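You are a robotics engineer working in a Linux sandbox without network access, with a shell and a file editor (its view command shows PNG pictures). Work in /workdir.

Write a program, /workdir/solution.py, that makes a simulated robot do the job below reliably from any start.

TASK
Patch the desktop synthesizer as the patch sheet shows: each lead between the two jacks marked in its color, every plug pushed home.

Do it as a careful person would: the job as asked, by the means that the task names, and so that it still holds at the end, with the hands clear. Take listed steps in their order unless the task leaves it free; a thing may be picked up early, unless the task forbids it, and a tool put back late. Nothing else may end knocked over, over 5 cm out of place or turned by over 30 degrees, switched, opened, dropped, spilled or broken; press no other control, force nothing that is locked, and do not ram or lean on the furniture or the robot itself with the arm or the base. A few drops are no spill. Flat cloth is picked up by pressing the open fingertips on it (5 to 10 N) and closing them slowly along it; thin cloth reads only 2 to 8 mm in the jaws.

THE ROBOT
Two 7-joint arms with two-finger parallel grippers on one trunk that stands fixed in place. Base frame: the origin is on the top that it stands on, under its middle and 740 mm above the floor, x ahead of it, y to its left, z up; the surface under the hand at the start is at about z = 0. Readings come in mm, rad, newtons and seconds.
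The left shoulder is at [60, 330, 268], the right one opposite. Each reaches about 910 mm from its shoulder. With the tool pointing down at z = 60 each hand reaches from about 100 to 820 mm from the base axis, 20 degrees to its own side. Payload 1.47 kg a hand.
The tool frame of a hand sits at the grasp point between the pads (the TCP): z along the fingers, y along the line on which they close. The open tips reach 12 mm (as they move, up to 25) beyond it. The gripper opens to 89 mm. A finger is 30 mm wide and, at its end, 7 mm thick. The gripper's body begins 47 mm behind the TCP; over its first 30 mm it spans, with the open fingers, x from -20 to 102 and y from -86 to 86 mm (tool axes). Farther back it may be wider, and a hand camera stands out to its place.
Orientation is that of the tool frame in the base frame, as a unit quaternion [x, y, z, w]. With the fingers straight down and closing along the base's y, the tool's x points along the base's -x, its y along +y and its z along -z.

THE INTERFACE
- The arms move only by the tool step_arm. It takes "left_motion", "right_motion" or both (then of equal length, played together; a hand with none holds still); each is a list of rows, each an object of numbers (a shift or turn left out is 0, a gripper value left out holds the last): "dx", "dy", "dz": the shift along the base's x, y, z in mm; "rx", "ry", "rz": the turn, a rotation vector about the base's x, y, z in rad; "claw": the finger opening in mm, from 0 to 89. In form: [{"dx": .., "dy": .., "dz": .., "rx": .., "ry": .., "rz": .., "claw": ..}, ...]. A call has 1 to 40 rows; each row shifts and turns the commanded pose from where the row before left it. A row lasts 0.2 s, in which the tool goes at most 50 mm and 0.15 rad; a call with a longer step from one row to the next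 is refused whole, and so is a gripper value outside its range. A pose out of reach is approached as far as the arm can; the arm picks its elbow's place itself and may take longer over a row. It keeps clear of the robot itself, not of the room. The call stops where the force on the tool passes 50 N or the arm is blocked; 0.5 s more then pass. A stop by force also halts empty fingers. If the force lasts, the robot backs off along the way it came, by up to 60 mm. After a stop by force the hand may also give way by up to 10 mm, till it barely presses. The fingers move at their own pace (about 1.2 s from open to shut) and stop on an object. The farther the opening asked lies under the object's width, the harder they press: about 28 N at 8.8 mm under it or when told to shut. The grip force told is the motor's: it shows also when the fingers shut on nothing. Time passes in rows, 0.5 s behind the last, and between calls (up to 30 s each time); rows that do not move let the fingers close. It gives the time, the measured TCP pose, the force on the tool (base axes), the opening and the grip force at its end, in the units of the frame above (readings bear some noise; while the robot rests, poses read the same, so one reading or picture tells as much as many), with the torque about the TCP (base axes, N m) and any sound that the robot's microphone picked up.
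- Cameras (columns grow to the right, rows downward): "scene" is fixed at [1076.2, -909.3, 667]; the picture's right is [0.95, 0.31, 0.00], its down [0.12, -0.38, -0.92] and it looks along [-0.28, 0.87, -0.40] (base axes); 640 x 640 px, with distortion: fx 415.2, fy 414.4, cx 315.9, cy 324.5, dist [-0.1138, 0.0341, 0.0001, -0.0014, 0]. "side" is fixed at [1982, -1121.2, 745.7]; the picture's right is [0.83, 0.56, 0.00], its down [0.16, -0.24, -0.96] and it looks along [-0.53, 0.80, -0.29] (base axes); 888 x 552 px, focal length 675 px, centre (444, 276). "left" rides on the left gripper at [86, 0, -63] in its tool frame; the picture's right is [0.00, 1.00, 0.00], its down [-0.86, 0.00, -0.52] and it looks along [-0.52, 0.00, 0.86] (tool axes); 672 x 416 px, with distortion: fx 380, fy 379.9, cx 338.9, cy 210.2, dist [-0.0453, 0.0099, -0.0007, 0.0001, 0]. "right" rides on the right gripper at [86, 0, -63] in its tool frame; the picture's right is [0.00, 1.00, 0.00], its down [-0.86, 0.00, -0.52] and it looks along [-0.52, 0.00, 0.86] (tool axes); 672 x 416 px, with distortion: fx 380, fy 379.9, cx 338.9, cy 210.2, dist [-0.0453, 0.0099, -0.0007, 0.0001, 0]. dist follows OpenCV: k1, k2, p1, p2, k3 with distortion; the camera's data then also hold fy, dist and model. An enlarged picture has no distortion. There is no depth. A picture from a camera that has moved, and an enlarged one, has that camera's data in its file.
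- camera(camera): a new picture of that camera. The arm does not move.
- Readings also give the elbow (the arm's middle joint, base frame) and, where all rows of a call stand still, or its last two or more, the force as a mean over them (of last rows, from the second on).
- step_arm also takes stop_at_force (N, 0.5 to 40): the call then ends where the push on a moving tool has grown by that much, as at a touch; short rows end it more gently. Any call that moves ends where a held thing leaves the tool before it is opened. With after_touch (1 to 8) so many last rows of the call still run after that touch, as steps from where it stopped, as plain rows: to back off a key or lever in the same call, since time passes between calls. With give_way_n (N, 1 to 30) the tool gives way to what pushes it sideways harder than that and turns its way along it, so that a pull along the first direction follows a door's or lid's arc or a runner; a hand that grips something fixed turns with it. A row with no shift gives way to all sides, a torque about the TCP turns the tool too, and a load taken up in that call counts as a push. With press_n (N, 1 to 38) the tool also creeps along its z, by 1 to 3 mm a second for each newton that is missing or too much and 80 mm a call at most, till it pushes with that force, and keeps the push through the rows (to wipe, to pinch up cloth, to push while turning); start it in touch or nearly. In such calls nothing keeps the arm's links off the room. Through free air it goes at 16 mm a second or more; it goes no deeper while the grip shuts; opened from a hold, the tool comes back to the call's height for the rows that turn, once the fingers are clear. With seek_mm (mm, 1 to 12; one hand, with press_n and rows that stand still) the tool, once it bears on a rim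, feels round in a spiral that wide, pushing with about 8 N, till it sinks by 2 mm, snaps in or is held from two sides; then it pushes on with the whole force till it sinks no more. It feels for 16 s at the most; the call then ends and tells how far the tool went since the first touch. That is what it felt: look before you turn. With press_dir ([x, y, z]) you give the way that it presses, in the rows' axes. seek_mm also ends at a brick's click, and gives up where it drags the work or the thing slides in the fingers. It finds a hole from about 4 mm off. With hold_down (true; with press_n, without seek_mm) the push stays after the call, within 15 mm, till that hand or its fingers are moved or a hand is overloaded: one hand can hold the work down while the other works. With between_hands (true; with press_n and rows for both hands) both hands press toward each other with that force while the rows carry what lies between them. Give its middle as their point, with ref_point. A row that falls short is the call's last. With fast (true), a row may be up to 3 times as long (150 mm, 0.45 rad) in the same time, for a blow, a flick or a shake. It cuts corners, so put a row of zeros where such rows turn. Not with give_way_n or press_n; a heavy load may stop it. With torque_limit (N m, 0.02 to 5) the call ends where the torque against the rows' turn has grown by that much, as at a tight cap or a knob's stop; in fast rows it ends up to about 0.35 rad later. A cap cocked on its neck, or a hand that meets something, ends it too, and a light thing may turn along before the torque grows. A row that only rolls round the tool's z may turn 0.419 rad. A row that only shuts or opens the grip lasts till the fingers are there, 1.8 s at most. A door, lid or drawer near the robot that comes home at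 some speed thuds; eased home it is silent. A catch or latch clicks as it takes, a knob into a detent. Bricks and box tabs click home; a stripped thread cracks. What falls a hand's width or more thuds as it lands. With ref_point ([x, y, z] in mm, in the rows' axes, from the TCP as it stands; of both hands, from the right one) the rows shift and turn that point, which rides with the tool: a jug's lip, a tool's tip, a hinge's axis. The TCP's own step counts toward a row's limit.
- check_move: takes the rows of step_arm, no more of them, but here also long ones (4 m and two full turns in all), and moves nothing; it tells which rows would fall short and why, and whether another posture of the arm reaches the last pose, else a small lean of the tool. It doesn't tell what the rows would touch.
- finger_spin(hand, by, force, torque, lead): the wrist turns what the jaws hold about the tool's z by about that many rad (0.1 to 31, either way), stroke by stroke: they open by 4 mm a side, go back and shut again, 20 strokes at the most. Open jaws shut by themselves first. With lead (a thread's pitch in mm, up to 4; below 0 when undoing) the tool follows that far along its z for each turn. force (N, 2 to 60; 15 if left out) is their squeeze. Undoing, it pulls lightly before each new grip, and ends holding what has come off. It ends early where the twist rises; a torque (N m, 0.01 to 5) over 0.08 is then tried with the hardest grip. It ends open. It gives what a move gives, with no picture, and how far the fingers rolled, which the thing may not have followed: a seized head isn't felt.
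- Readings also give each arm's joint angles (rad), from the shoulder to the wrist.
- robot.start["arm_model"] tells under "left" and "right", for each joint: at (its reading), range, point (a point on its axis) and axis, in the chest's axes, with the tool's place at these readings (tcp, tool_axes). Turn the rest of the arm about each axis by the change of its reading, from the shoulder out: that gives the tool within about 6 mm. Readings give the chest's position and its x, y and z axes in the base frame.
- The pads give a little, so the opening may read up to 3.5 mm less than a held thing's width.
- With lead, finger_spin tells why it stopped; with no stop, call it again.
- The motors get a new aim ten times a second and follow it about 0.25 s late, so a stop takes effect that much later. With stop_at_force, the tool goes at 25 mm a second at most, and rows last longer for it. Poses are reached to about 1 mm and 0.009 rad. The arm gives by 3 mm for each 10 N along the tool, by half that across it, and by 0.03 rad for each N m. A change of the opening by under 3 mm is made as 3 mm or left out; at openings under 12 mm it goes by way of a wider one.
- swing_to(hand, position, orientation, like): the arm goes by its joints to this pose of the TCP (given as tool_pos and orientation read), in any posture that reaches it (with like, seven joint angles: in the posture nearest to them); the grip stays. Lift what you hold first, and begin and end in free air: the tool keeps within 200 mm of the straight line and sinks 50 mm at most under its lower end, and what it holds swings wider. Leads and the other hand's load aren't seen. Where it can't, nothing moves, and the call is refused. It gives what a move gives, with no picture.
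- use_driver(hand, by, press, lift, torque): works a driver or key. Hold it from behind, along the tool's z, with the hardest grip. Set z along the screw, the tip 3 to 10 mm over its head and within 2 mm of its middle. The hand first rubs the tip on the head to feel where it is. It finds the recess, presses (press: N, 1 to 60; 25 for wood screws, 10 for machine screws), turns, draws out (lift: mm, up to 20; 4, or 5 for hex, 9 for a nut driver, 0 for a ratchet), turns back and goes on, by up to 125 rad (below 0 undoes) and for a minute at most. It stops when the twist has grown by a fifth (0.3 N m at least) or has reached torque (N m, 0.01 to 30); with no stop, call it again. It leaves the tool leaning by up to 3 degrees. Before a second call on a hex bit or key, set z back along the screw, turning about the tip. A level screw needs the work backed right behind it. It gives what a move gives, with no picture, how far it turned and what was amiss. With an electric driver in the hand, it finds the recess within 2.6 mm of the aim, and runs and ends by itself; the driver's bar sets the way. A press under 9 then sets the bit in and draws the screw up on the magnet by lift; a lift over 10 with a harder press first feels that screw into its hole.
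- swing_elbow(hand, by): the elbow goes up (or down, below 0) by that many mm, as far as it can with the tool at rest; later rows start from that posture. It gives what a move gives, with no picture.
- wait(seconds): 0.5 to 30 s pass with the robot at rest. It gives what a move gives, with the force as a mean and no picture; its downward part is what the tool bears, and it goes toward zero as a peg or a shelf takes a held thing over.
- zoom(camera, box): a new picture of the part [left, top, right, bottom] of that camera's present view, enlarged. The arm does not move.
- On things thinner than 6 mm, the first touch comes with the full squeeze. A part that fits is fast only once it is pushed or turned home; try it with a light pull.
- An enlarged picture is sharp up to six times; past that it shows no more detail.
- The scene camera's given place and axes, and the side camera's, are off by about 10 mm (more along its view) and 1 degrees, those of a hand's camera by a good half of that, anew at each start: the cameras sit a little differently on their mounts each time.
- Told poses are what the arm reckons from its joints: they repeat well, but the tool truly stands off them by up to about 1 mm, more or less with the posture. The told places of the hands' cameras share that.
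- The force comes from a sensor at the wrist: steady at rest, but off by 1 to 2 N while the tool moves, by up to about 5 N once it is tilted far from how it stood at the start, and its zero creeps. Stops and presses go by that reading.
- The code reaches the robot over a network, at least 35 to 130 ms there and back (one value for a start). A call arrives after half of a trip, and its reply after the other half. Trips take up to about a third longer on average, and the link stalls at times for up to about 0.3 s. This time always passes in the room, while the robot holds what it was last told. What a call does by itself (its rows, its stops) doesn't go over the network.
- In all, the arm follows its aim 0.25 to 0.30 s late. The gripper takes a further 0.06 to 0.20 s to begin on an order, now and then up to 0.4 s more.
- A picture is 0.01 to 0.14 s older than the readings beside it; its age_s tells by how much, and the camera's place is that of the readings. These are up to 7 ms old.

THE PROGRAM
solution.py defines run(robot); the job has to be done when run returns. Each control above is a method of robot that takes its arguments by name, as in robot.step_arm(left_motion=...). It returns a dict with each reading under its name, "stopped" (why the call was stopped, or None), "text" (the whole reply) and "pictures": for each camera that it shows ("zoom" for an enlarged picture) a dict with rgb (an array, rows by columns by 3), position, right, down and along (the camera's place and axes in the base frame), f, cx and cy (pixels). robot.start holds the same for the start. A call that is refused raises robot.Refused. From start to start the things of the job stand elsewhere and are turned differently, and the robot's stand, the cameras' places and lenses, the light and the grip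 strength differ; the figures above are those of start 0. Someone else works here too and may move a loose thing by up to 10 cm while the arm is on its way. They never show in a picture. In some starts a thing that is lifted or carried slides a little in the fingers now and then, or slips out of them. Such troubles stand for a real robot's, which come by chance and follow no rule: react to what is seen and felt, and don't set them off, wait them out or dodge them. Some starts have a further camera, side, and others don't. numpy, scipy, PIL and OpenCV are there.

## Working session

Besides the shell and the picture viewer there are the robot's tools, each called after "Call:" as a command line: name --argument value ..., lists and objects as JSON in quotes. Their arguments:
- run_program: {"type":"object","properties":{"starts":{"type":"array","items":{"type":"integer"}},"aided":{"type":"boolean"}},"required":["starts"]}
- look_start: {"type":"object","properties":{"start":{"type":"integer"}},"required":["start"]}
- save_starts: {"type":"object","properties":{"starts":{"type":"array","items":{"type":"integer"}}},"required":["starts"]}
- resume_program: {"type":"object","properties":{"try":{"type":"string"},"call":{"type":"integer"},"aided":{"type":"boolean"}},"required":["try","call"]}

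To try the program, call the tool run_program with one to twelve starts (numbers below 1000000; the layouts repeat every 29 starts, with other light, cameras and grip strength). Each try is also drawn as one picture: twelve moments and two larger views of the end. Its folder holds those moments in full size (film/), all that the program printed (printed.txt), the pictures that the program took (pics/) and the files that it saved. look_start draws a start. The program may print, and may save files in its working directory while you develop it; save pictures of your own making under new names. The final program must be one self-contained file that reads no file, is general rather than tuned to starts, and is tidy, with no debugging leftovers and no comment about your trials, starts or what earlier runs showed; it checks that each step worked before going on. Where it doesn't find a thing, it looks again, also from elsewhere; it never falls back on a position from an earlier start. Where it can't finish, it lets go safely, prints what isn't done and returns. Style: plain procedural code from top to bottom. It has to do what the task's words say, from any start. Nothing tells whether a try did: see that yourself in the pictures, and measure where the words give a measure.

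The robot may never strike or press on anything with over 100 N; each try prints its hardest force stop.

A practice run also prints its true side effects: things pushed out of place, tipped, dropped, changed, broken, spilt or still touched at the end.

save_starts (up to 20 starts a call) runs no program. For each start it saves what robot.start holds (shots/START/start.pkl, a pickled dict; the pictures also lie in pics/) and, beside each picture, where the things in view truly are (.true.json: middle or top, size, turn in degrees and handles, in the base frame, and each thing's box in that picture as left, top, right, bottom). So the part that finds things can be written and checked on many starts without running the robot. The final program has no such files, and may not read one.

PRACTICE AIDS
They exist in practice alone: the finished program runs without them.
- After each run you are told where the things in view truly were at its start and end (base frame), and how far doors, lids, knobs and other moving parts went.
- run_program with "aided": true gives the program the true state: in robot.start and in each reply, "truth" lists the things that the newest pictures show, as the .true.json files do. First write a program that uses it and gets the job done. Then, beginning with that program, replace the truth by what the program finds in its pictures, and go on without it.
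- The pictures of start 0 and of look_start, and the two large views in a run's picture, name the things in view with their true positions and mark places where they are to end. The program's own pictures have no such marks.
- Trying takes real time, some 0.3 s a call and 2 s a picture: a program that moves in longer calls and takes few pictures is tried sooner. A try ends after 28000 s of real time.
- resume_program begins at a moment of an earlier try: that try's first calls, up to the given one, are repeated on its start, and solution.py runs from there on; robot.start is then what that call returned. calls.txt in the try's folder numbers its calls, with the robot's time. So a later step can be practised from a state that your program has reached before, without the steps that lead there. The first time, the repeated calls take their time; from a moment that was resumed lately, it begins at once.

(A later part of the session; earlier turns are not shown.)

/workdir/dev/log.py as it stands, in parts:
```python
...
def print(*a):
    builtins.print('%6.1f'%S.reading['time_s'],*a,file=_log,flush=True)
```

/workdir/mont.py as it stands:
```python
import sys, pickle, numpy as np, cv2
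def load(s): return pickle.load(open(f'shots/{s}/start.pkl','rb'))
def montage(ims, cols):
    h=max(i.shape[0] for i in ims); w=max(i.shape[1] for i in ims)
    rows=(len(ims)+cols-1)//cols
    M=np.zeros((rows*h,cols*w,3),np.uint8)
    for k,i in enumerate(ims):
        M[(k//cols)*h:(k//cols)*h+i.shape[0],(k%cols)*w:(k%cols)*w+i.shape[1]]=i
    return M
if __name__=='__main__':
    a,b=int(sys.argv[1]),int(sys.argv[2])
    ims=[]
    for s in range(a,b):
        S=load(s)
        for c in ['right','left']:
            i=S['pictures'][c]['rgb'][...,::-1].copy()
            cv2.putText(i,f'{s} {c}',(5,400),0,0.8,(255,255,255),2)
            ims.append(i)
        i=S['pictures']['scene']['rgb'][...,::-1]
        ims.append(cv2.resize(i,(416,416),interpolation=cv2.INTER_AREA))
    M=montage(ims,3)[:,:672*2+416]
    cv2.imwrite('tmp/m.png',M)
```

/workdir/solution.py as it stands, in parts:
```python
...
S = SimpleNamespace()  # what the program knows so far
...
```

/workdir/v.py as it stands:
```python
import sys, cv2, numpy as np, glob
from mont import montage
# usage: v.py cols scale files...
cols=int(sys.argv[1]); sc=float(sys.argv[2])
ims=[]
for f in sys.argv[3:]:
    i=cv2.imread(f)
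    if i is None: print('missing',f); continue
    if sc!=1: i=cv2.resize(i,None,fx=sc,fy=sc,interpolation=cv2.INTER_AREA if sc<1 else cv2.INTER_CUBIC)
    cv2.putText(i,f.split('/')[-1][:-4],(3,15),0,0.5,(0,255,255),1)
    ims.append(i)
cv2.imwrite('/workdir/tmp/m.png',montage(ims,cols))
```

View /workdir/tmp/m.png

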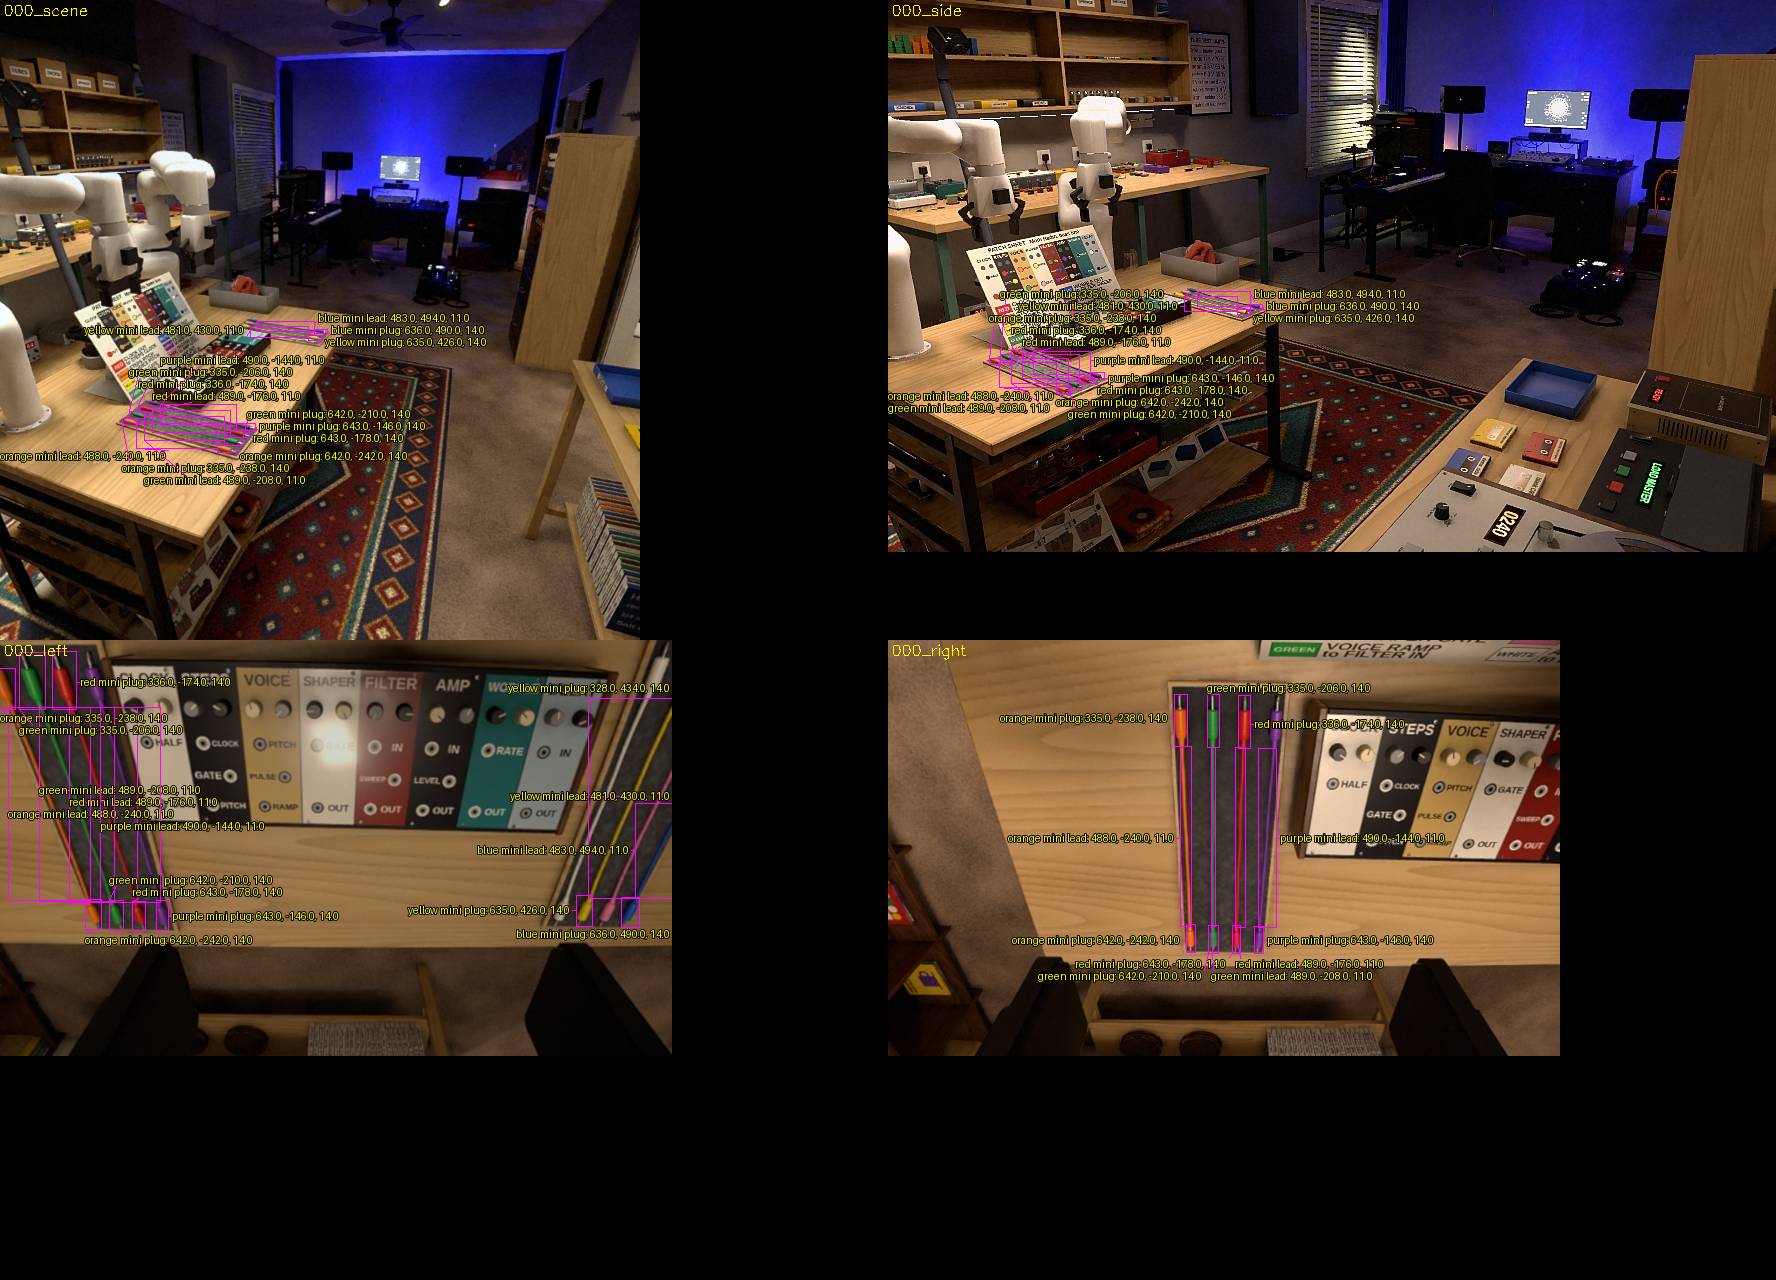

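```bash
cd /workdir; cat dev/lib1.py dev/e8.py dev/e9.py; cut -c1-220 runs/011_start0/printed.txt | head -80; ls runs/011_start0/film runs/012_start0/
```

```text
def jack0(i,row):
    o=np.array([393.05,-85.78,50]); a=np.radians(88.618); u=np.array([np.cos(a),np.sin(a),0]); v=np.cross([0,0,1],u)
    return o+u*(54*i+(22 if row==1 else 0))-v*32*row
def frame(yaw,elev):
    """tool with camera side toward yaw, z leaning toward the camera side by elev degrees from straight down"""
    return RZ(yaw+180)@RY(elev)@DOWN
def best_q(h,p,R,n=60):
    A=G.arm[h]; rng=np.random.default_rng(0)
    q=rng.uniform([-2,-.8,-1,0.8,-2,-1,-3],[2,1,1,2.8,2,2.5,3],(n,7))
    q,e=ik(A,q,np.array(p,float),R,40)
    _,_,P,_=fk(A,q)
    c=e*1e4-P[:,3,2]/300+(q[:,[0,2,4,6]]**2).sum(1)*.05
    return q[c.argmin()]
def swing(h,p,R):
    q=best_q(h,p,R)
    r=call('swing_to',hand=h,position=[float(x) for x in p],orientation=list(Rot.from_matrix(R).as_quat()),like=[float(x) for x in q]); print(np.round(q,2)); brief(h,r,'swing')
def tr(name,c='scene'):
    r=call('camera',camera=c); G.truth=r.get('truth',[]); truth(name)
def setup(robot):
    init(robot); G.arm={h:make_arm(START0,h) if 'arm_model' not in robot.start else make_arm(robot.start,h) for h in('left','right')}
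    G.cams={'scene':dict(position=np.array([1076.2,-909.3,667.]),right=np.array([0.952,0.3061,0.]),down=np.array([0.1214,-0.3777,-0.918]),along=np.array([-0.281,0.8739,-0.3967]),f=410,cx=316,cy=324)}
    np.set_printoptions(precision=2,suppress=True)
START0={'arm_model': {'left': {'at': [0.86446, -0.30596, -0.20595, 1.9888, -0.06231, 1.45351, -2.46545], 'range': [[-3.05433, 3.05433], [-2.02458, 2.05949], [-3.05433, 3.05433], [-0.05236, 3.15905], [-3.05433, 3.05433], [-1.65806, 3.10669], [-3.05433, 3.05433]], 'point': [[60.0, 330.0, 0.0], [60.0, 330.0, 0.0], [2.7, 397.1, 279.4], [42.7, 366.8, 294.9], [318.3, 152.3, 331.4], [318.3, 152.3, 331.4], [377.6, 104.9, 234.4]], 'axis': [[0.0, 0.0, -1.0], [0.7607, 0.6491, 0.0], [0.1955, -0.2291, -0.9536], [0.618, 0.7837, -0.0616], [-0.7753, 0.6206, 0.1177], [0.6249, 0.7807, 0.0001], [0.0004, -0.0005, 1.0]], 'slides': [False, False, False, False, False, False, False], 'tcp': [377.6, 105.0, 84.6], 'tool_axes': [[-1.0, -0.001, 0.0004], [-0.001, 1.0, 0.0005], [-0.0004, 0.0005, -1.0]]}, 'right': {'at': [1.07373, -0.61174, -0.42726, 2.1848, -0.24138, 1.52594, -2.41501], 'range': [[-3.05433, 3.05433], [-2.02458, 2.05949], [-3.05433, 3.05433], [-0.05236, 3.15905], [-3.05433, 3.05433], [-1.65806, 3.10669], [-3.05433, 3.05433]], 'point': [[60.0, -330.0, 0.0], [60.0, -330.0, 0.0], [-20.2, -477.9, 239.9], [17.5, -453.9, 267.4], [287.8, -237.8, 327.3], [287.8, -237.8, 327.3], [344.6, -187.3, 230.3]], 'axis': [[0.0, 0.0, 1.0], [-0.879, 0.4768, 0.0], [-0.2738, -0.5047, 0.8187], [-0.6382, 0.7322, 0.238], [0.7459, 0.6646, -0.0446], [-0.6653, 0.7466, -0.0008], [0.0008, -0.0004, -1.0]], 'slides': [False, False, False, False, False, False, False], 'tcp': [344.7, -187.4, 80.5], 'tool_axes': [[-1.0, -0.0012, -0.0008], [-0.0012, 1.0, -0.0004], [0.0008, -0.0004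, -1.0]]}}, 'chest axes': [[1.0, 0.0, 0.0], [0.0, 1.0, 0.0], [0.0, 0.0, 1.0]], 'chest position': [-0.0, -0.0, 268.1]}
def swq(h,q,depth=0):
    q=np.array(q,float); p,R,_,_=fk(G.arm[h],q)
    try:
        r=call('swing_to',hand=h,position=[float(x) for x in p[0]],orientation=list(Rot.from_matrix(R[0]).as_quat()),like=[float(x) for x in q]); brief(h,r,'swq')
    except G.robot.Refused as e:
        print('refused',e,q)
        if depth>2: return
        swq(h,(q+G.last[h+'_joint angles'])/2,depth+1); swq(h,q,depth+1)
def swing(h,p,R): swq(h,best_q(h,p,R))
SU=np.array([np.cos(np.radians(88.618)),np.sin(np.radians(88.618)),0]); SV=np.cross([0,0,1],SU); SC=jack0(0,0)+200*SU-8*SV; SC[2]=0
def syn(u,v,z): return SC+u*SU+v*SV+[0,0,z]
def inhand(h,name):
    r=call('camera',camera=h); p,R=pose(h)
    T=[t for t in r['truth'] if name in t['name'] and 'plug' in t['name']]
    L=[t for t in r['truth'] if name in t['name'] and 'lead' in t['name']]
    for t in sorted(T,key=lambda t:np.linalg.norm(t['centre']-p)):
        print('     plug',t['centre'],'tilt',t['tilt'],'yaw',t['yaw'],'in tool',R.T@(t['centre']-p), 'ends',L and L[0]['corners'][:2])
    if not T: print('     not in view')
def tipin(h,name):
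    out=[]
    r=call('camera',camera=h); p,R=pose(h)
    T=[t for t in r['truth'] if name in t['name'] and 'plug' in t['name']]
    t=sorted(T,key=lambda t:np.linalg.norm(t['centre']-p))[0]
    print('          plug',t['centre'],'tilt',t['tilt'],'yaw',t['yaw'],'in tool',R.T@(t['centre']-p))
    return R.T@(t['centre']-p),t
def rel(h,d,n=1,**kw):
    r=call('step_arm',**{h+'_motion':[dict(dx=d[0]/n,dy=d[1]/n,dz=d[2]/n)]*n},**kw); brief(h,r,'rel'); return r
def run(robot):
    setup(robot); h='right'
    go('left',[450,350,350],DOWN)
    name,c,w,e,s='orange',[642,-241.8],10.3,60,27
    R=frame(0,90-e)
    g=np.array([-15+4.7/np.cos(np.radians(e))-1,0,24.4])
    Gp=np.array([c[0]+20.5-s,c[1],13.5])
    swing(h,Gp+[0,0,200]-R@g,R)
    go(h,Gp+[0,0,15]-R@g,R,claw=24)
    go(h,Gp-R@g,R,step=8)
    grip(h,w); inhand(h,name)
    go(h,[600,c[1],150]); go(h,[470,c[1],330]); inhand(h,name)
    R=frame(-1.4,0); u=-150; g=np.array([-15,0,24.4])
    go(h,syn(u-200,-150,330)-R@g,R)
    go(h,syn(u-120,-150,120)-R@g,R)
    go(h,syn(u,-82,70)-R@g,R); inhand(h,name)
    go(h,syn(u,-82,34)-R@g,R,step=6); inhand(h,name)
    go(h,syn(u,-95,40)-R@g,R,step=5)
    grip(h,0)
    go(h,syn(u,-95,100)-R@g,R)
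    c,t=tipin(h,name); a=t['tilt']
    tip=c+20.5*np.array([np.sin(np.radians(a)),0,np.cos(np.radians(a))])
    R=frame(-1.4,-a); J=jack0(1,2)
    go(h,J+[0,0,20]-R@tip,R); go(h,J+[0,0,5]-R@tip,R,step=5)
    c,t=tipin(h,name); print('jack',J)
    zoom(h,[240,200,440,380],'a0'); zoom_at('scene',J+[0,0,20],25,'b0')
    for k in range(9):
        rel(h,[0,0,-2.5]); c,t=tipin(h,name)
        if abs(G.last[h+'_wrist_force'][2])>35: break
    zoom(h,[240,200,440,380],'a1'); zoom_at('scene',J+[0,0,20],25,'b1')
    r=call('step_arm',True,right_motion=[{}]*10,press_n=25,press_dir=[0,0,-1]); tipin(h,name)
    zoom(h,[240,200,440,380],'a2'); zoom_at('scene',J+[0,0,20],25,'b2')
    grip(h,22); tipin(h,name)
    rel(h,[0,0,60],3); tipin(h,name)
    zoom_at('scene',J+[0,0,20],25,'b3');zoom_at('scene',J+[0,0,20],70,'b4')
def tipin(h,name):
    r=call('camera',camera=h); p,R=pose(h)
    T=[t for t in r['truth'] if name in t['name'] and 'plug' in t['name']]
    t=sorted(T,key=lambda t:np.linalg.norm(t['centre']-p))[0]
    print('          plug',t['centre'],'tilt',t['tilt'],'yaw',t['yaw'],'in tool',R.T@(t['centre']-p))
    return R.T@(t['centre']-p),t
def rel(h,d,n=1,**kw):
    r=call('step_arm',**{h+'_motion':[dict(dx=d[0]/n,dy=d[1]/n,dz=d[2]/n)]*n},**kw); brief(h,r,'rel'); return r
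def run(robot):
    setup(robot); h='right'; name='orange'
    a=23.5; c=np.array([-4.0,-1.1,31.3])
    tip=c+20.5*np.array([np.sin(np.radians(a)),0,np.cos(np.radians(a))])
    R=frame(-1.4,-a); J=jack0(1,2)
    for d in [(0,0),(1,0),(2,0),(3,0),(-1,0),(-2,0),(-3,0),(0,1),(0,2),(0,3),(0,-1),(0,-2),(0,-3)]:
        print('== off',d)
        go(h,J+[d[0],d[1],4]-R@tip,R,step=5)
        rel(h,[0,0,-10],5,stop_at_force=6); tipin(h,name)
        p,_=pose(h); go(h,[p[0],p[1],(J+[0,0,4]-R@tip)[2]],R,step=5)
    print('== seek')
    go(h,J+[2.5,1.5,2]-R@tip,R,step=5)
    call('step_arm',True,right_motion=[{}]*3,press_n=20,press_dir=[0,0,-1],seek_mm=5); tipin(h,name)
    print('== pull')
    for k in range(8): rel(h,[0,0,2])
    tipin(h,name)
go t 2.0 [449.3, 350.2, 350.3] F [0.1, 0.2, -0.1] w 88.8 0.2 q [0.668, -0.368, -0.585, 1.99, -0.199, 1.468, -3.005] None ["left joints allow a turn about the tool's z of: [1.047, -6.283]"]
swq t 5.9 [628.5, -242.2, 237.9] F [-1.0, 0.0, -0.8] w 88.8 0.1 q [0.325, 0.051, -0.162, 2.161, -0.175, 0.421, 0.305] None []
go t 7.7 [629.0, -241.0, 52.8] F [-1.0, 0.0, -0.6] w 24.4 0.1 q [0.389, 0.463, -0.264, 2.251, -0.286, -0.079, 0.473] None ["right joints allow a turn about the tool's z of: [3.84, -4.363]"]
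go t 8.7 [629.4, -242.7, 38.1] F [-1.3, -0.2, -0.7] w 24.4 0.0 q [0.391, 0.506, -0.271, 2.244, -0.281, -0.115, 0.476] None ["right joints allow a turn about the tool's z of: [4.014, -4.363]"]
grip t 9.9 [629.2, -241.9, 38.1] F [-1.0, -0.1, -0.7] w 11.2 2.3 q [0.37, 0.503, -0.25, 2.244, -0.283, -0.113, 0.473] None ["right joints allow a turn about the tool's z of: [4.014, -4.363]"]
     plug [642.0, -241.0, 14.0] tilt 90 yaw -90.0 in tool [-0.92 -0.86 27.27] ends [[614.0, -241.0, 14.0], [364.0, -238.0, 14.0]]
     plug [335.0, -238.0, 14.0] tilt 90 yaw 91.0 in tool [-267.05   -3.42 -125.79] ends [[614.0, -241.0, 14.0], [364.0, -238.0, 14.0]]
go t 11.3 [600.0, -242.4, 150.3] F [-0.8, -0.3, -0.5] w 11.2 2.0 q [0.384, 0.133, -0.239, 2.349, -0.291, 0.154, 0.435] None ["right joints allow a turn about the tool's z of: [3.665, -4.189]"]
go t 13.3 [469.5, -241.8, 329.6] F [-1.1, -0.3, -0.6] w 11.2 2.1 q [0.459, -0.588, -0.166, 2.463, -0.34, 0.778, 0.485] None ["right joints allow a turn about the tool's z of: [3.665, -4.014]"]
     plug [482.0, -241.0, 305.0] tilt 90 yaw -84.0 in tool [-1.49 -0.7  27.56] ends [[454.0, -241.0, 305.0], [368.0, -240.0, 83.0]]
     plug [364.0, -240.0, 54.0] tilt 9 yaw -1.0 in tool [-229.23   -0.5   185.86] ends [[454.0, -241.0, 305.0], [368.0, -240.0, 83.0]]
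go t 15.3 [563.7, -239.1, 354.4] F [0.3, 0.0, -0.1] w 11.2 0.9 q [0.483, 0.129, -0.33, 1.532, 0.033, 1.487, 0.176] None ["right joints allow a turn about the tool's z of: [2.793, -3.142]"]
go t 17.1 [564.4, -159.6, 145.0] F [0.0, -0.1, 0.3] w 11.2 2.1 q [0.539, 0.302, -0.232, 1.913, 0.084, 0.937, 0.291] None ["right joints allow a turn about the tool's z of: [3.316, -3.491]"]
go t 18.5 [498.6, -38.7, 94.0] F [0.0, -0.1, 0.3] w 11.2 1.2 q [0.757, 0.361, -0.182, 1.986, 0.087, 0.803, 0.55] None ["right joints allow a turn about the tool's z of: [3.142, -4.363]"]
     plug [497.0, -37.0, 67.0] tilt 60 yaw -180.0 in tool [-1.64 -1.72 27.  ] ends [[472.0, -36.0, 81.0], [422.0, -56.0, 76.0]]
     plug [517.0, -209.0, 18.0] tilt 85 yaw 67.0 in tool [ 22.48 169.66  76.34] ends [[472.0, -36.0, 81.0], [422.0, -56.0, 76.0]]
go t 20.4 [498.9, -38.4, 58.4] F [0.1, 0.0, 0.2] w 11.2 1.3 q [0.744, 0.429, -0.166, 2.002, 0.106, 0.719, 0.536] None ["right joints allow a turn about the tool's z of: [3.142, -4.363]"]
     plug [495.0, -37.0, 28.0] tilt 23 yaw 178.0 in tool [-3.87 -1.31 30.41] ends [[484.0, -37.0, 54.0], [432.0, -61.0, 73.0]]
     plug [517.0, -209.0, 18.0] tilt 85 yaw 67.0 in tool [ 22.27 170.12  40.36] ends [[484.0, -37.0, 54.0], [432.0, -61.0, 73.0]]
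go t 21.7 [512.6, -38.8, 64.6] F [0.0, 0.0, -0.1] w 11.2 1.5 q [0.73, 0.449, -0.169, 1.953, 0.108, 0.75, 0.52] None ["right joints allow a turn about the tool's z of: [3.142, -4.363]"]
grip t 23.0 [512.6, -38.8, 64.4] F [-0.2, -0.2, -0.2] w 11.2 27.9 q [0.73, 0.449, -0.169, 1.953, 0.108, 0.749, 0.525] None ["right joints allow a turn about the tool's z of: [3.142, -4.363]"]
go t 24.1 [512.0, -38.8, 124.4] F [0.0, 0.0, -0.4] w 11.2 28.0 q [0.735, 0.344, -0.178, 1.911, 0.079, 0.892, 0.546] None ["right joints allow a turn about the tool's z of: [3.142, -3.84]"]
          plug [508.0, -37.0, 94.0] tilt 23 yaw 178.0 in tool [-4.05 -1.69 30.4 ]
go t 25.6 [474.0, -35.8, 117.4] F [0.8, -0.2, 0.4] w 11.2 28.0 q [0.618, 0.51, -0.112, 1.655, 0.265, 1.335, 0.422] None ["right joints allow a turn about the tool's z of: [2.793, -3.665]"]
go t 27.2 [474.0, -35.4, 101.3] F [0.9, -0.2, 0.5] w 11.2 27.5 q [0.614, 0.538, -0.108, 1.66, 0.269, 1.307, 0.415] None ["right joints allow a turn about the tool's z of: [2.793, -4.189]"]
          plug [458.0, -34.0, 74.0] tilt 1 yaw 178.0 in tool [-4.04 -0.96 31.4 ]
jack [458.33 -33.34  50.  ]
rel t 28.4 [474.2, -35.4, 99.3] F [1.0, 0.3, 0.6] w 11.2 27.7 q [0.614, 0.541, -0.108, 1.663, 0.269, 1.304, 0.415] None ["right joints allow a turn about the tool's z of: [2.793, -4.189]"]
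          plug [458.0, -34.0, 72.0] tilt 1 yaw 178.0 in tool [-4.23 -0.95 31.48]
rel t 29.3 [473.9, -35.3, 96.1] F [0.2, -0.4, 0.9] w 11.2 27.7 q [0.614, 0.546, -0.106, 1.665, 0.269, 1.297, 0.414] None ["right joints allow a turn about the tool's z of: [2.793, -4.189]"]
          plug [458.0, -34.0, 69.0] tilt 1 yaw 178.0 in tool [-4.03 -0.86 31.18]
rel t 30.2 [473.6, -35.5, 94.2] F [-1.1, -0.7, 2.1] w 11.2 27.9 q [0.614, 0.55, -0.106, 1.665, 0.271, 1.297, 0.414] None ["right joints allow a turn about the tool's z of: [2.967, -4.189]"]
          plug [458.0, -34.0, 67.0] tilt 1 yaw 178.0 in tool [-3.58 -1.13 31.17]
rel t 31.1 [473.6, -35.6, 92.6] F [-1.0, -1.0, 3.3] w 11.2 27.8 q [0.614, 0.552, -0.106, 1.667, 0.271, 1.293, 0.412] None ["right joints allow a turn about the tool's z of: [2.967, -4.189]"]
          plug [458.0, -34.0, 66.0] tilt 1 yaw 178.0 in tool [-3.82 -1.15 30.62]
rel t 32.0 [473.9, -35.5, 89.8] F [-2.5, -1.7, 4.6] w 11.2 27.7 q [0.613, 0.56, -0.105, 1.662, 0.271, 1.293, 0.41] None ["right joints allow a turn about the tool's z of: [2.967, -4.189]"]
          plug [458.0, -34.0, 63.0] tilt 0 yaw 179.0 in tool [-3.9  -1.18 30.93]
rel t 32.9 [473.8, -35.6, 89.4] F [-2.3, -1.9, 7.2] w 11.2 27.4 q [0.613, 0.559, -0.105, 1.665, 0.272, 1.288, 0.41] None ["right joints allow a turn about the tool's z of: [2.967, -4.189]"]
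          plug [458.0, -34.0, 62.0] tilt 1 yaw 179.0 in tool [-3.63 -1.22 31.44]
rel t 33.8 [473.7, -35.5, 88.2] F [-3.2, -2.6, 10.1] w 11.2 28.3 q [0.613, 0.562, -0.105, 1.663, 0.272, 1.29, 0.408] None ["right joints allow a turn about the tool's z of: [2.967, -4.189]"]
          plug [458.0, -34.0, 61.0] tilt 0 yaw 179.0 in tool [-3.55 -1.12 31.22]
rel t 34.7 [474.1, -35.6, 86.0] F [-2.8, -2.7, 10.5] w 11.2 28.1 q [0.611, 0.567, -0.103, 1.662, 0.272, 1.286, 0.408] None ["right joints allow a turn about the tool's z of: [2.967, -4.189]"]
          plug [458.0, -34.0, 59.0] tilt 0 yaw 179.0 in tool [-4.   -1.22 31.2 ]
rel t 35.8 [474.0, -35.2, 83.4] F [-4.0, -3.1, 12.2] w 11.2 28.0 q [0.611, 0.571, -0.103, 1.665, 0.272, 1.281, 0.407] None ["right joints allow a turn about the tool's z of: [2.967, -4.189]", 'heard: snap']
          plug [458.0, -34.0, 57.0] tilt 0 yaw 179.0 in tool [-4.14 -0.82 30.6 ]
step_arm -> time_s: 38.8
left_tool_pos: [449.2, 350.0, 350.2]
left_orientation: [-0.001, 1.0, 0.0, 0.0]
left_wrist_force: [0.0, 0.2, -0.1]
left_mean force: [-0.12, 0.2, -0.07]
left_ft_torque: [-0.04, 0.0, 0.0]
left_grip_width: 88.8
left_grip_force: 0.0
left_joint angles: [0.668, -0.37, -0.583, 1.991, -0.201, 1.466, -3.002]
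left_elbow: [27.0, 393.0, 557.2]
right_tool_pos: [474.3, -34.8, 83.3]
right_orientation: [0.978, -0.012, -0.206, 0.0]
right_wrist_force: [-9.1, -7.0, 26.5]
right_mean force: [-8.25, -6.36, 24.07]
right_ft_torque: [-0.17, 0.71, 0.11]
right_grip_width: 11.2
right_grip_force: 28.1
right_joint angles: [0.611, 0.578, -0.103, 1.653, 0.271, 1.292, 0.414]
right_elbow: [229.9, -217.0, 485.0]
right joints allow a turn about the tool's z of: [2.967, -4.189]
chest position: [-0.1, -0.0, 268.1]
chest axes: [[1.0, 0.0, 0.0004], [0.0, 1.0, 0.0], [-0.0004, 0.0, 1.0]] [] real 6.4
          plug [458.0, -34.0, 57.0] tilt 1 yaw 178.0 in tool [-4.32 -0.55 30.64]
grip t 40.7 [474.3, -34.9, 83.3] F [1.0, -0.3, 0.8] w 22.1 0.0 q [0.609, 0.578, -0.101, 1.653, 0.271, 1.292, 0.414] None ["right joints allow a turn about the tool's z of: [2.967, -4.189]"]
          plug [458.0, -34.0, 57.0] tilt 1 yaw 178.0 in tool [-4.26 -0.65 30.65]
rel t 42.1 [474.0, -35.3, 131.4] F [1.0, -0.2, 0.5] w 22.1 0.0 q [0.609, 0.499, -0.103, 1.63, 0.255, 1.375, 0.438] None ["right joints allow a turn about the tool's z of: [2.793, -4.363]"]
          plug [458.0, -34.0, 57.0] tilt 1 yaw 178.0 in tool [14.41 -0.98 74.73]
runs/011_start0/film:
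00_0s.png
01_6s.png
02_6s.png
03_11s.png
04_17s.png
05_23s.png
06_23s.png
07_28s.png
08_34s.png
09_39s.png
10_39s.png
11_42s.png

runs/012_start0/:
calls.txt
film
film.png
pics
printed.txt
solution.py
```

```bash
cd /workdir; python3 v.py 3 0.8 runs/011_start0/a0.png runs/011_start0/a1.png runs/011_start0/a2.png runs/011_start0/b[0-4].png
```

```text
(no output)
```

View /workdir/tmp/m.png

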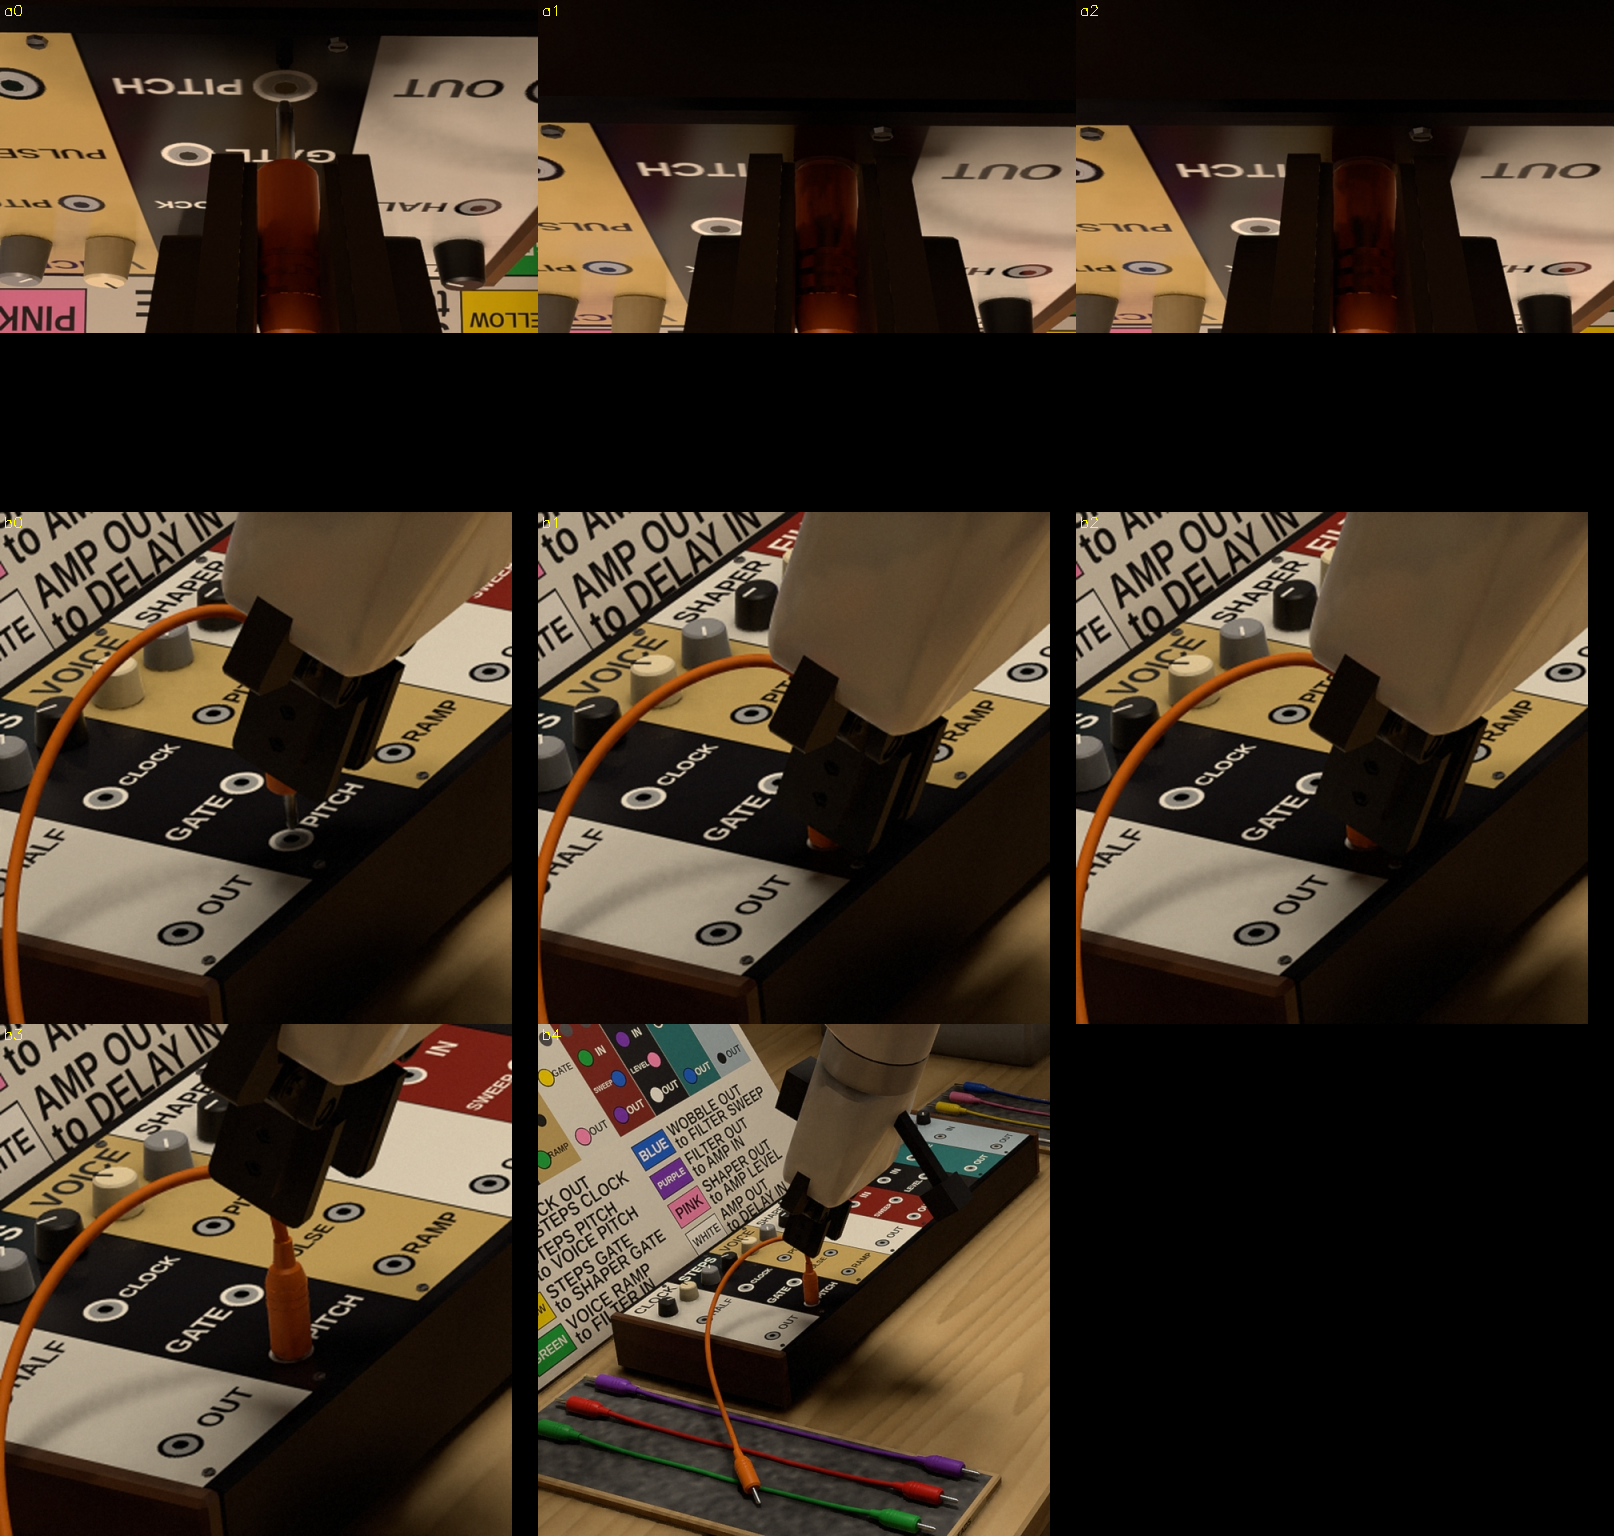

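```bash
cd /workdir; grep -E "^==|^rel|plug" runs/012_start0/printed.txt | cut -c1-95 | head -48; ls shots/0 shots/0/pics; python3 - <<'E'
import json
d=json.load(open('/workdir/shots/1/pics/000_scene.true.json'))
print(type(d)); 
t=d if isinstance(d,list) else d.get('things',d)
for x in list(t)[:3]: print(x)
E
```

```text
== off (0, 0)
rel t 29.7 [474.2, -34.5, 96.1] F [0.3, -0.8, 1.1] w 11.2 28.0 q [0.613, 0.553, -0.106, 1.653, 
          plug [458.0, -33.0, 69.0] tilt 0 yaw 178.0 in tool [-4.   -1.07 31.34]
== off (1, 0)
rel t 33.5 [475.6, -34.9, 96.9] F [0.4, -0.3, 1.0] w 11.2 28.0 q [0.609, 0.559, -0.103, 1.642, 
          plug [460.0, -33.0, 70.0] tilt 0 yaw 179.0 in tool [-3.59 -1.63 30.9 ]
== off (2, 0)
rel t 36.8 [476.9, -34.7, 97.2] F [0.5, -0.5, 1.5] w 11.2 27.5 q [0.607, 0.56, -0.103, 1.637, 0
          plug [461.0, -33.0, 71.0] tilt 0 yaw 179.0 in tool [-4.14 -1.44 30.38]
== off (3, 0)
rel t 40.2 [477.7, -34.8, 97.4] F [0.7, -0.6, 1.4] w 11.2 27.9 q [0.604, 0.562, -0.101, 1.635, 
          plug [462.0, -33.0, 71.0] tilt 0 yaw 178.0 in tool [-3.83 -1.4  30.5 ]
== off (-1, 0)
rel t 43.7 [473.2, -34.5, 96.4] F [1.2, -0.3, 1.0] w 11.2 28.5 q [0.609, 0.545, -0.098, 1.665, 
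          plug [457.0, -33.0, 69.0] tilt 0 yaw 179.0 in tool [-4.19 -1.11 31.57]
== off (-2, 0)
rel t 47.2 [473.6, -35.3, 93.9] F [3.0, -0.9, 3.2] w 11.2 28.3 q [0.606, 0.552, -0.098, 1.662, 
          plug [458.0, -34.0, 67.0] tilt 0 yaw 178.0 in tool [-3.65 -0.83 30.9 ]
== off (-3, 0)
rel t 50.8 [473.3, -35.0, 92.9] F [1.8, -1.7, 4.1] w 11.2 28.2 q [0.607, 0.55, -0.096, 1.667, 0
          plug [458.0, -34.0, 66.0] tilt 1 yaw 179.0 in tool [-3.56 -0.71 30.75]
== off (0, 1)
rel t 54.4 [474.6, -35.0, 96.2] F [0.7, -0.9, 0.9] w 11.2 28.1 q [0.6, 0.555, -0.091, 1.649, 0.
          plug [459.0, -33.0, 69.0] tilt 0 yaw 179.0 in tool [-3.41 -1.61 31.19]
== off (0, 2)
rel t 57.9 [474.9, -33.2, 97.3] F [0.7, -1.0, 1.0] w 11.2 27.8 q [0.6, 0.555, -0.089, 1.646, 0.
          plug [459.0, -32.0, 70.0] tilt 0 yaw 179.0 in tool [-3.69 -0.74 31.39]
== off (0, 3)
rel t 61.3 [473.9, -32.2, 97.2] F [1.1, -0.3, 1.0] w 11.2 28.2 q [0.602, 0.552, -0.087, 1.649, 
          plug [458.0, -31.0, 71.0] tilt 0 yaw 178.0 in tool [-4.14 -0.74 30.38]
== off (0, -1)
rel t 64.7 [474.9, -34.9, 96.4] F [0.8, -0.2, 0.8] w 11.2 28.1 q [0.597, 0.552, -0.087, 1.653, 
          plug [459.0, -34.0, 70.0] tilt 0 yaw 178.0 in tool [-4.11 -0.44 30.55]
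== off (0, -2)
rel t 68.3 [474.5, -37.3, 97.1] F [1.1, 0.1, 1.0] w 11.2 27.6 q [0.593, 0.546, -0.086, 1.658, 0
          plug [459.0, -36.0, 70.0] tilt 0 yaw 179.0 in tool [-3.47 -1.01 31.04]
== off (0, -3)
rel t 71.6 [474.6, -37.1, 97.1] F [1.0, -0.4, 0.7] w 11.2 27.7 q [0.593, 0.543, -0.086, 1.665, 
          plug [459.0, -36.0, 70.0] tilt 1 yaw 178.0 in tool [-3.68 -0.61 31.07]
== seek
          plug [457.0, -33.0, 61.0] tilt 3 yaw 178.0 in tool [-3.42 -1.48 29.2 ]
== pull
rel t 84.9 [473.1, -34.5, 85.7] F [4.7, 0.8, -6.0] w 11.2 28.3 q [0.574, 0.609, -0.066, 1.597, 
rel t 85.7 [473.0, -34.5, 85.7] F [5.8, 1.9, -10.1] w 11.2 27.8 q [0.574, 0.607, -0.066, 1.6, 0
rel t 86.5 [472.1, -34.8, 89.9] F [1.0, -1.4, -3.5] w 11.2 27.5 q [0.576, 0.6, -0.068, 1.599, 0
rel t 87.3 [473.5, -34.0, 95.5] F [1.0, -0.4, 1.2] w 11.2 27.7 q [0.574, 0.597, -0.066, 1.587, 
rel t 88.1 [473.3, -34.2, 97.2] F [1.2, -0.2, 0.4] w 11.2 28.0 q [0.574, 0.595, -0.066, 1.585, 
rel t 88.9 [473.0, -34.4, 99.2] F [1.2, -0.5, 0.6] w 11.2 28.0 q [0.574, 0.59, -0.066, 1.585, 0
shots/0:
pics
start.pkl

shots/0/pics:
000_left.json
000_left.png
000_left.true.json
000_right.json
000_right.png
000_right.true.json
000_scene.json
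000_scene.png
000_scene.true.json
000_side.json
000_side.png
000_side.true.json
<class 'dict'>
{'name': 'red mini lead', 'centre': [151.0, 140.0, 11.0], 'corners': [[276.0, 133.0, 14.0], [276.0, 133.0, 14.0], [26.0, 147.0, 14.0], [26.0, 147.0, 14.0]], 'top_z': 14.0, 'box': [184, 342, 215, 435]}
{'name': 'red mini plug', 'centre': [-2.0, 148.0, 14.0], 'size': [11.0, 11.0, 41.0], 'yaw': 84.0, 'tilt': 90, 'foot_top_z': [8.0, 19.0], 'box': [214, 434, 222, 456]}
{'name': 'red mini plug', 'centre': [304.0, 131.0, 14.0], 'size': [11.0, 11.0, 41.0], 'yaw': -96.0, 'tilt': 90, 'foot_top_z': [8.0, 19.0], 'box': [179, 325, 185, 342]}
```

```bash
cd /workdir; cat > tmp/t7.py <<'E'
import sys; sys.path.insert(0,'/workdir')
import pickle,time,glob,numpy as np,cv2
import solution as m
k=0
for s in (0,14):
    cal,views,m.S.synth,m.S.mount=pickle.load(open(f'/workdir/runs/015_start{s}/cal.pkl','rb'))
    for v in views:
        cv2.imwrite(f'/workdir/tmp/s{k}.png',v.rgb[...,::-1]); k+=1
E
python3 tmp/t7.py; python3 v.py 3 0.7 tmp/s[0-7].png
```

```text
(no output)
```

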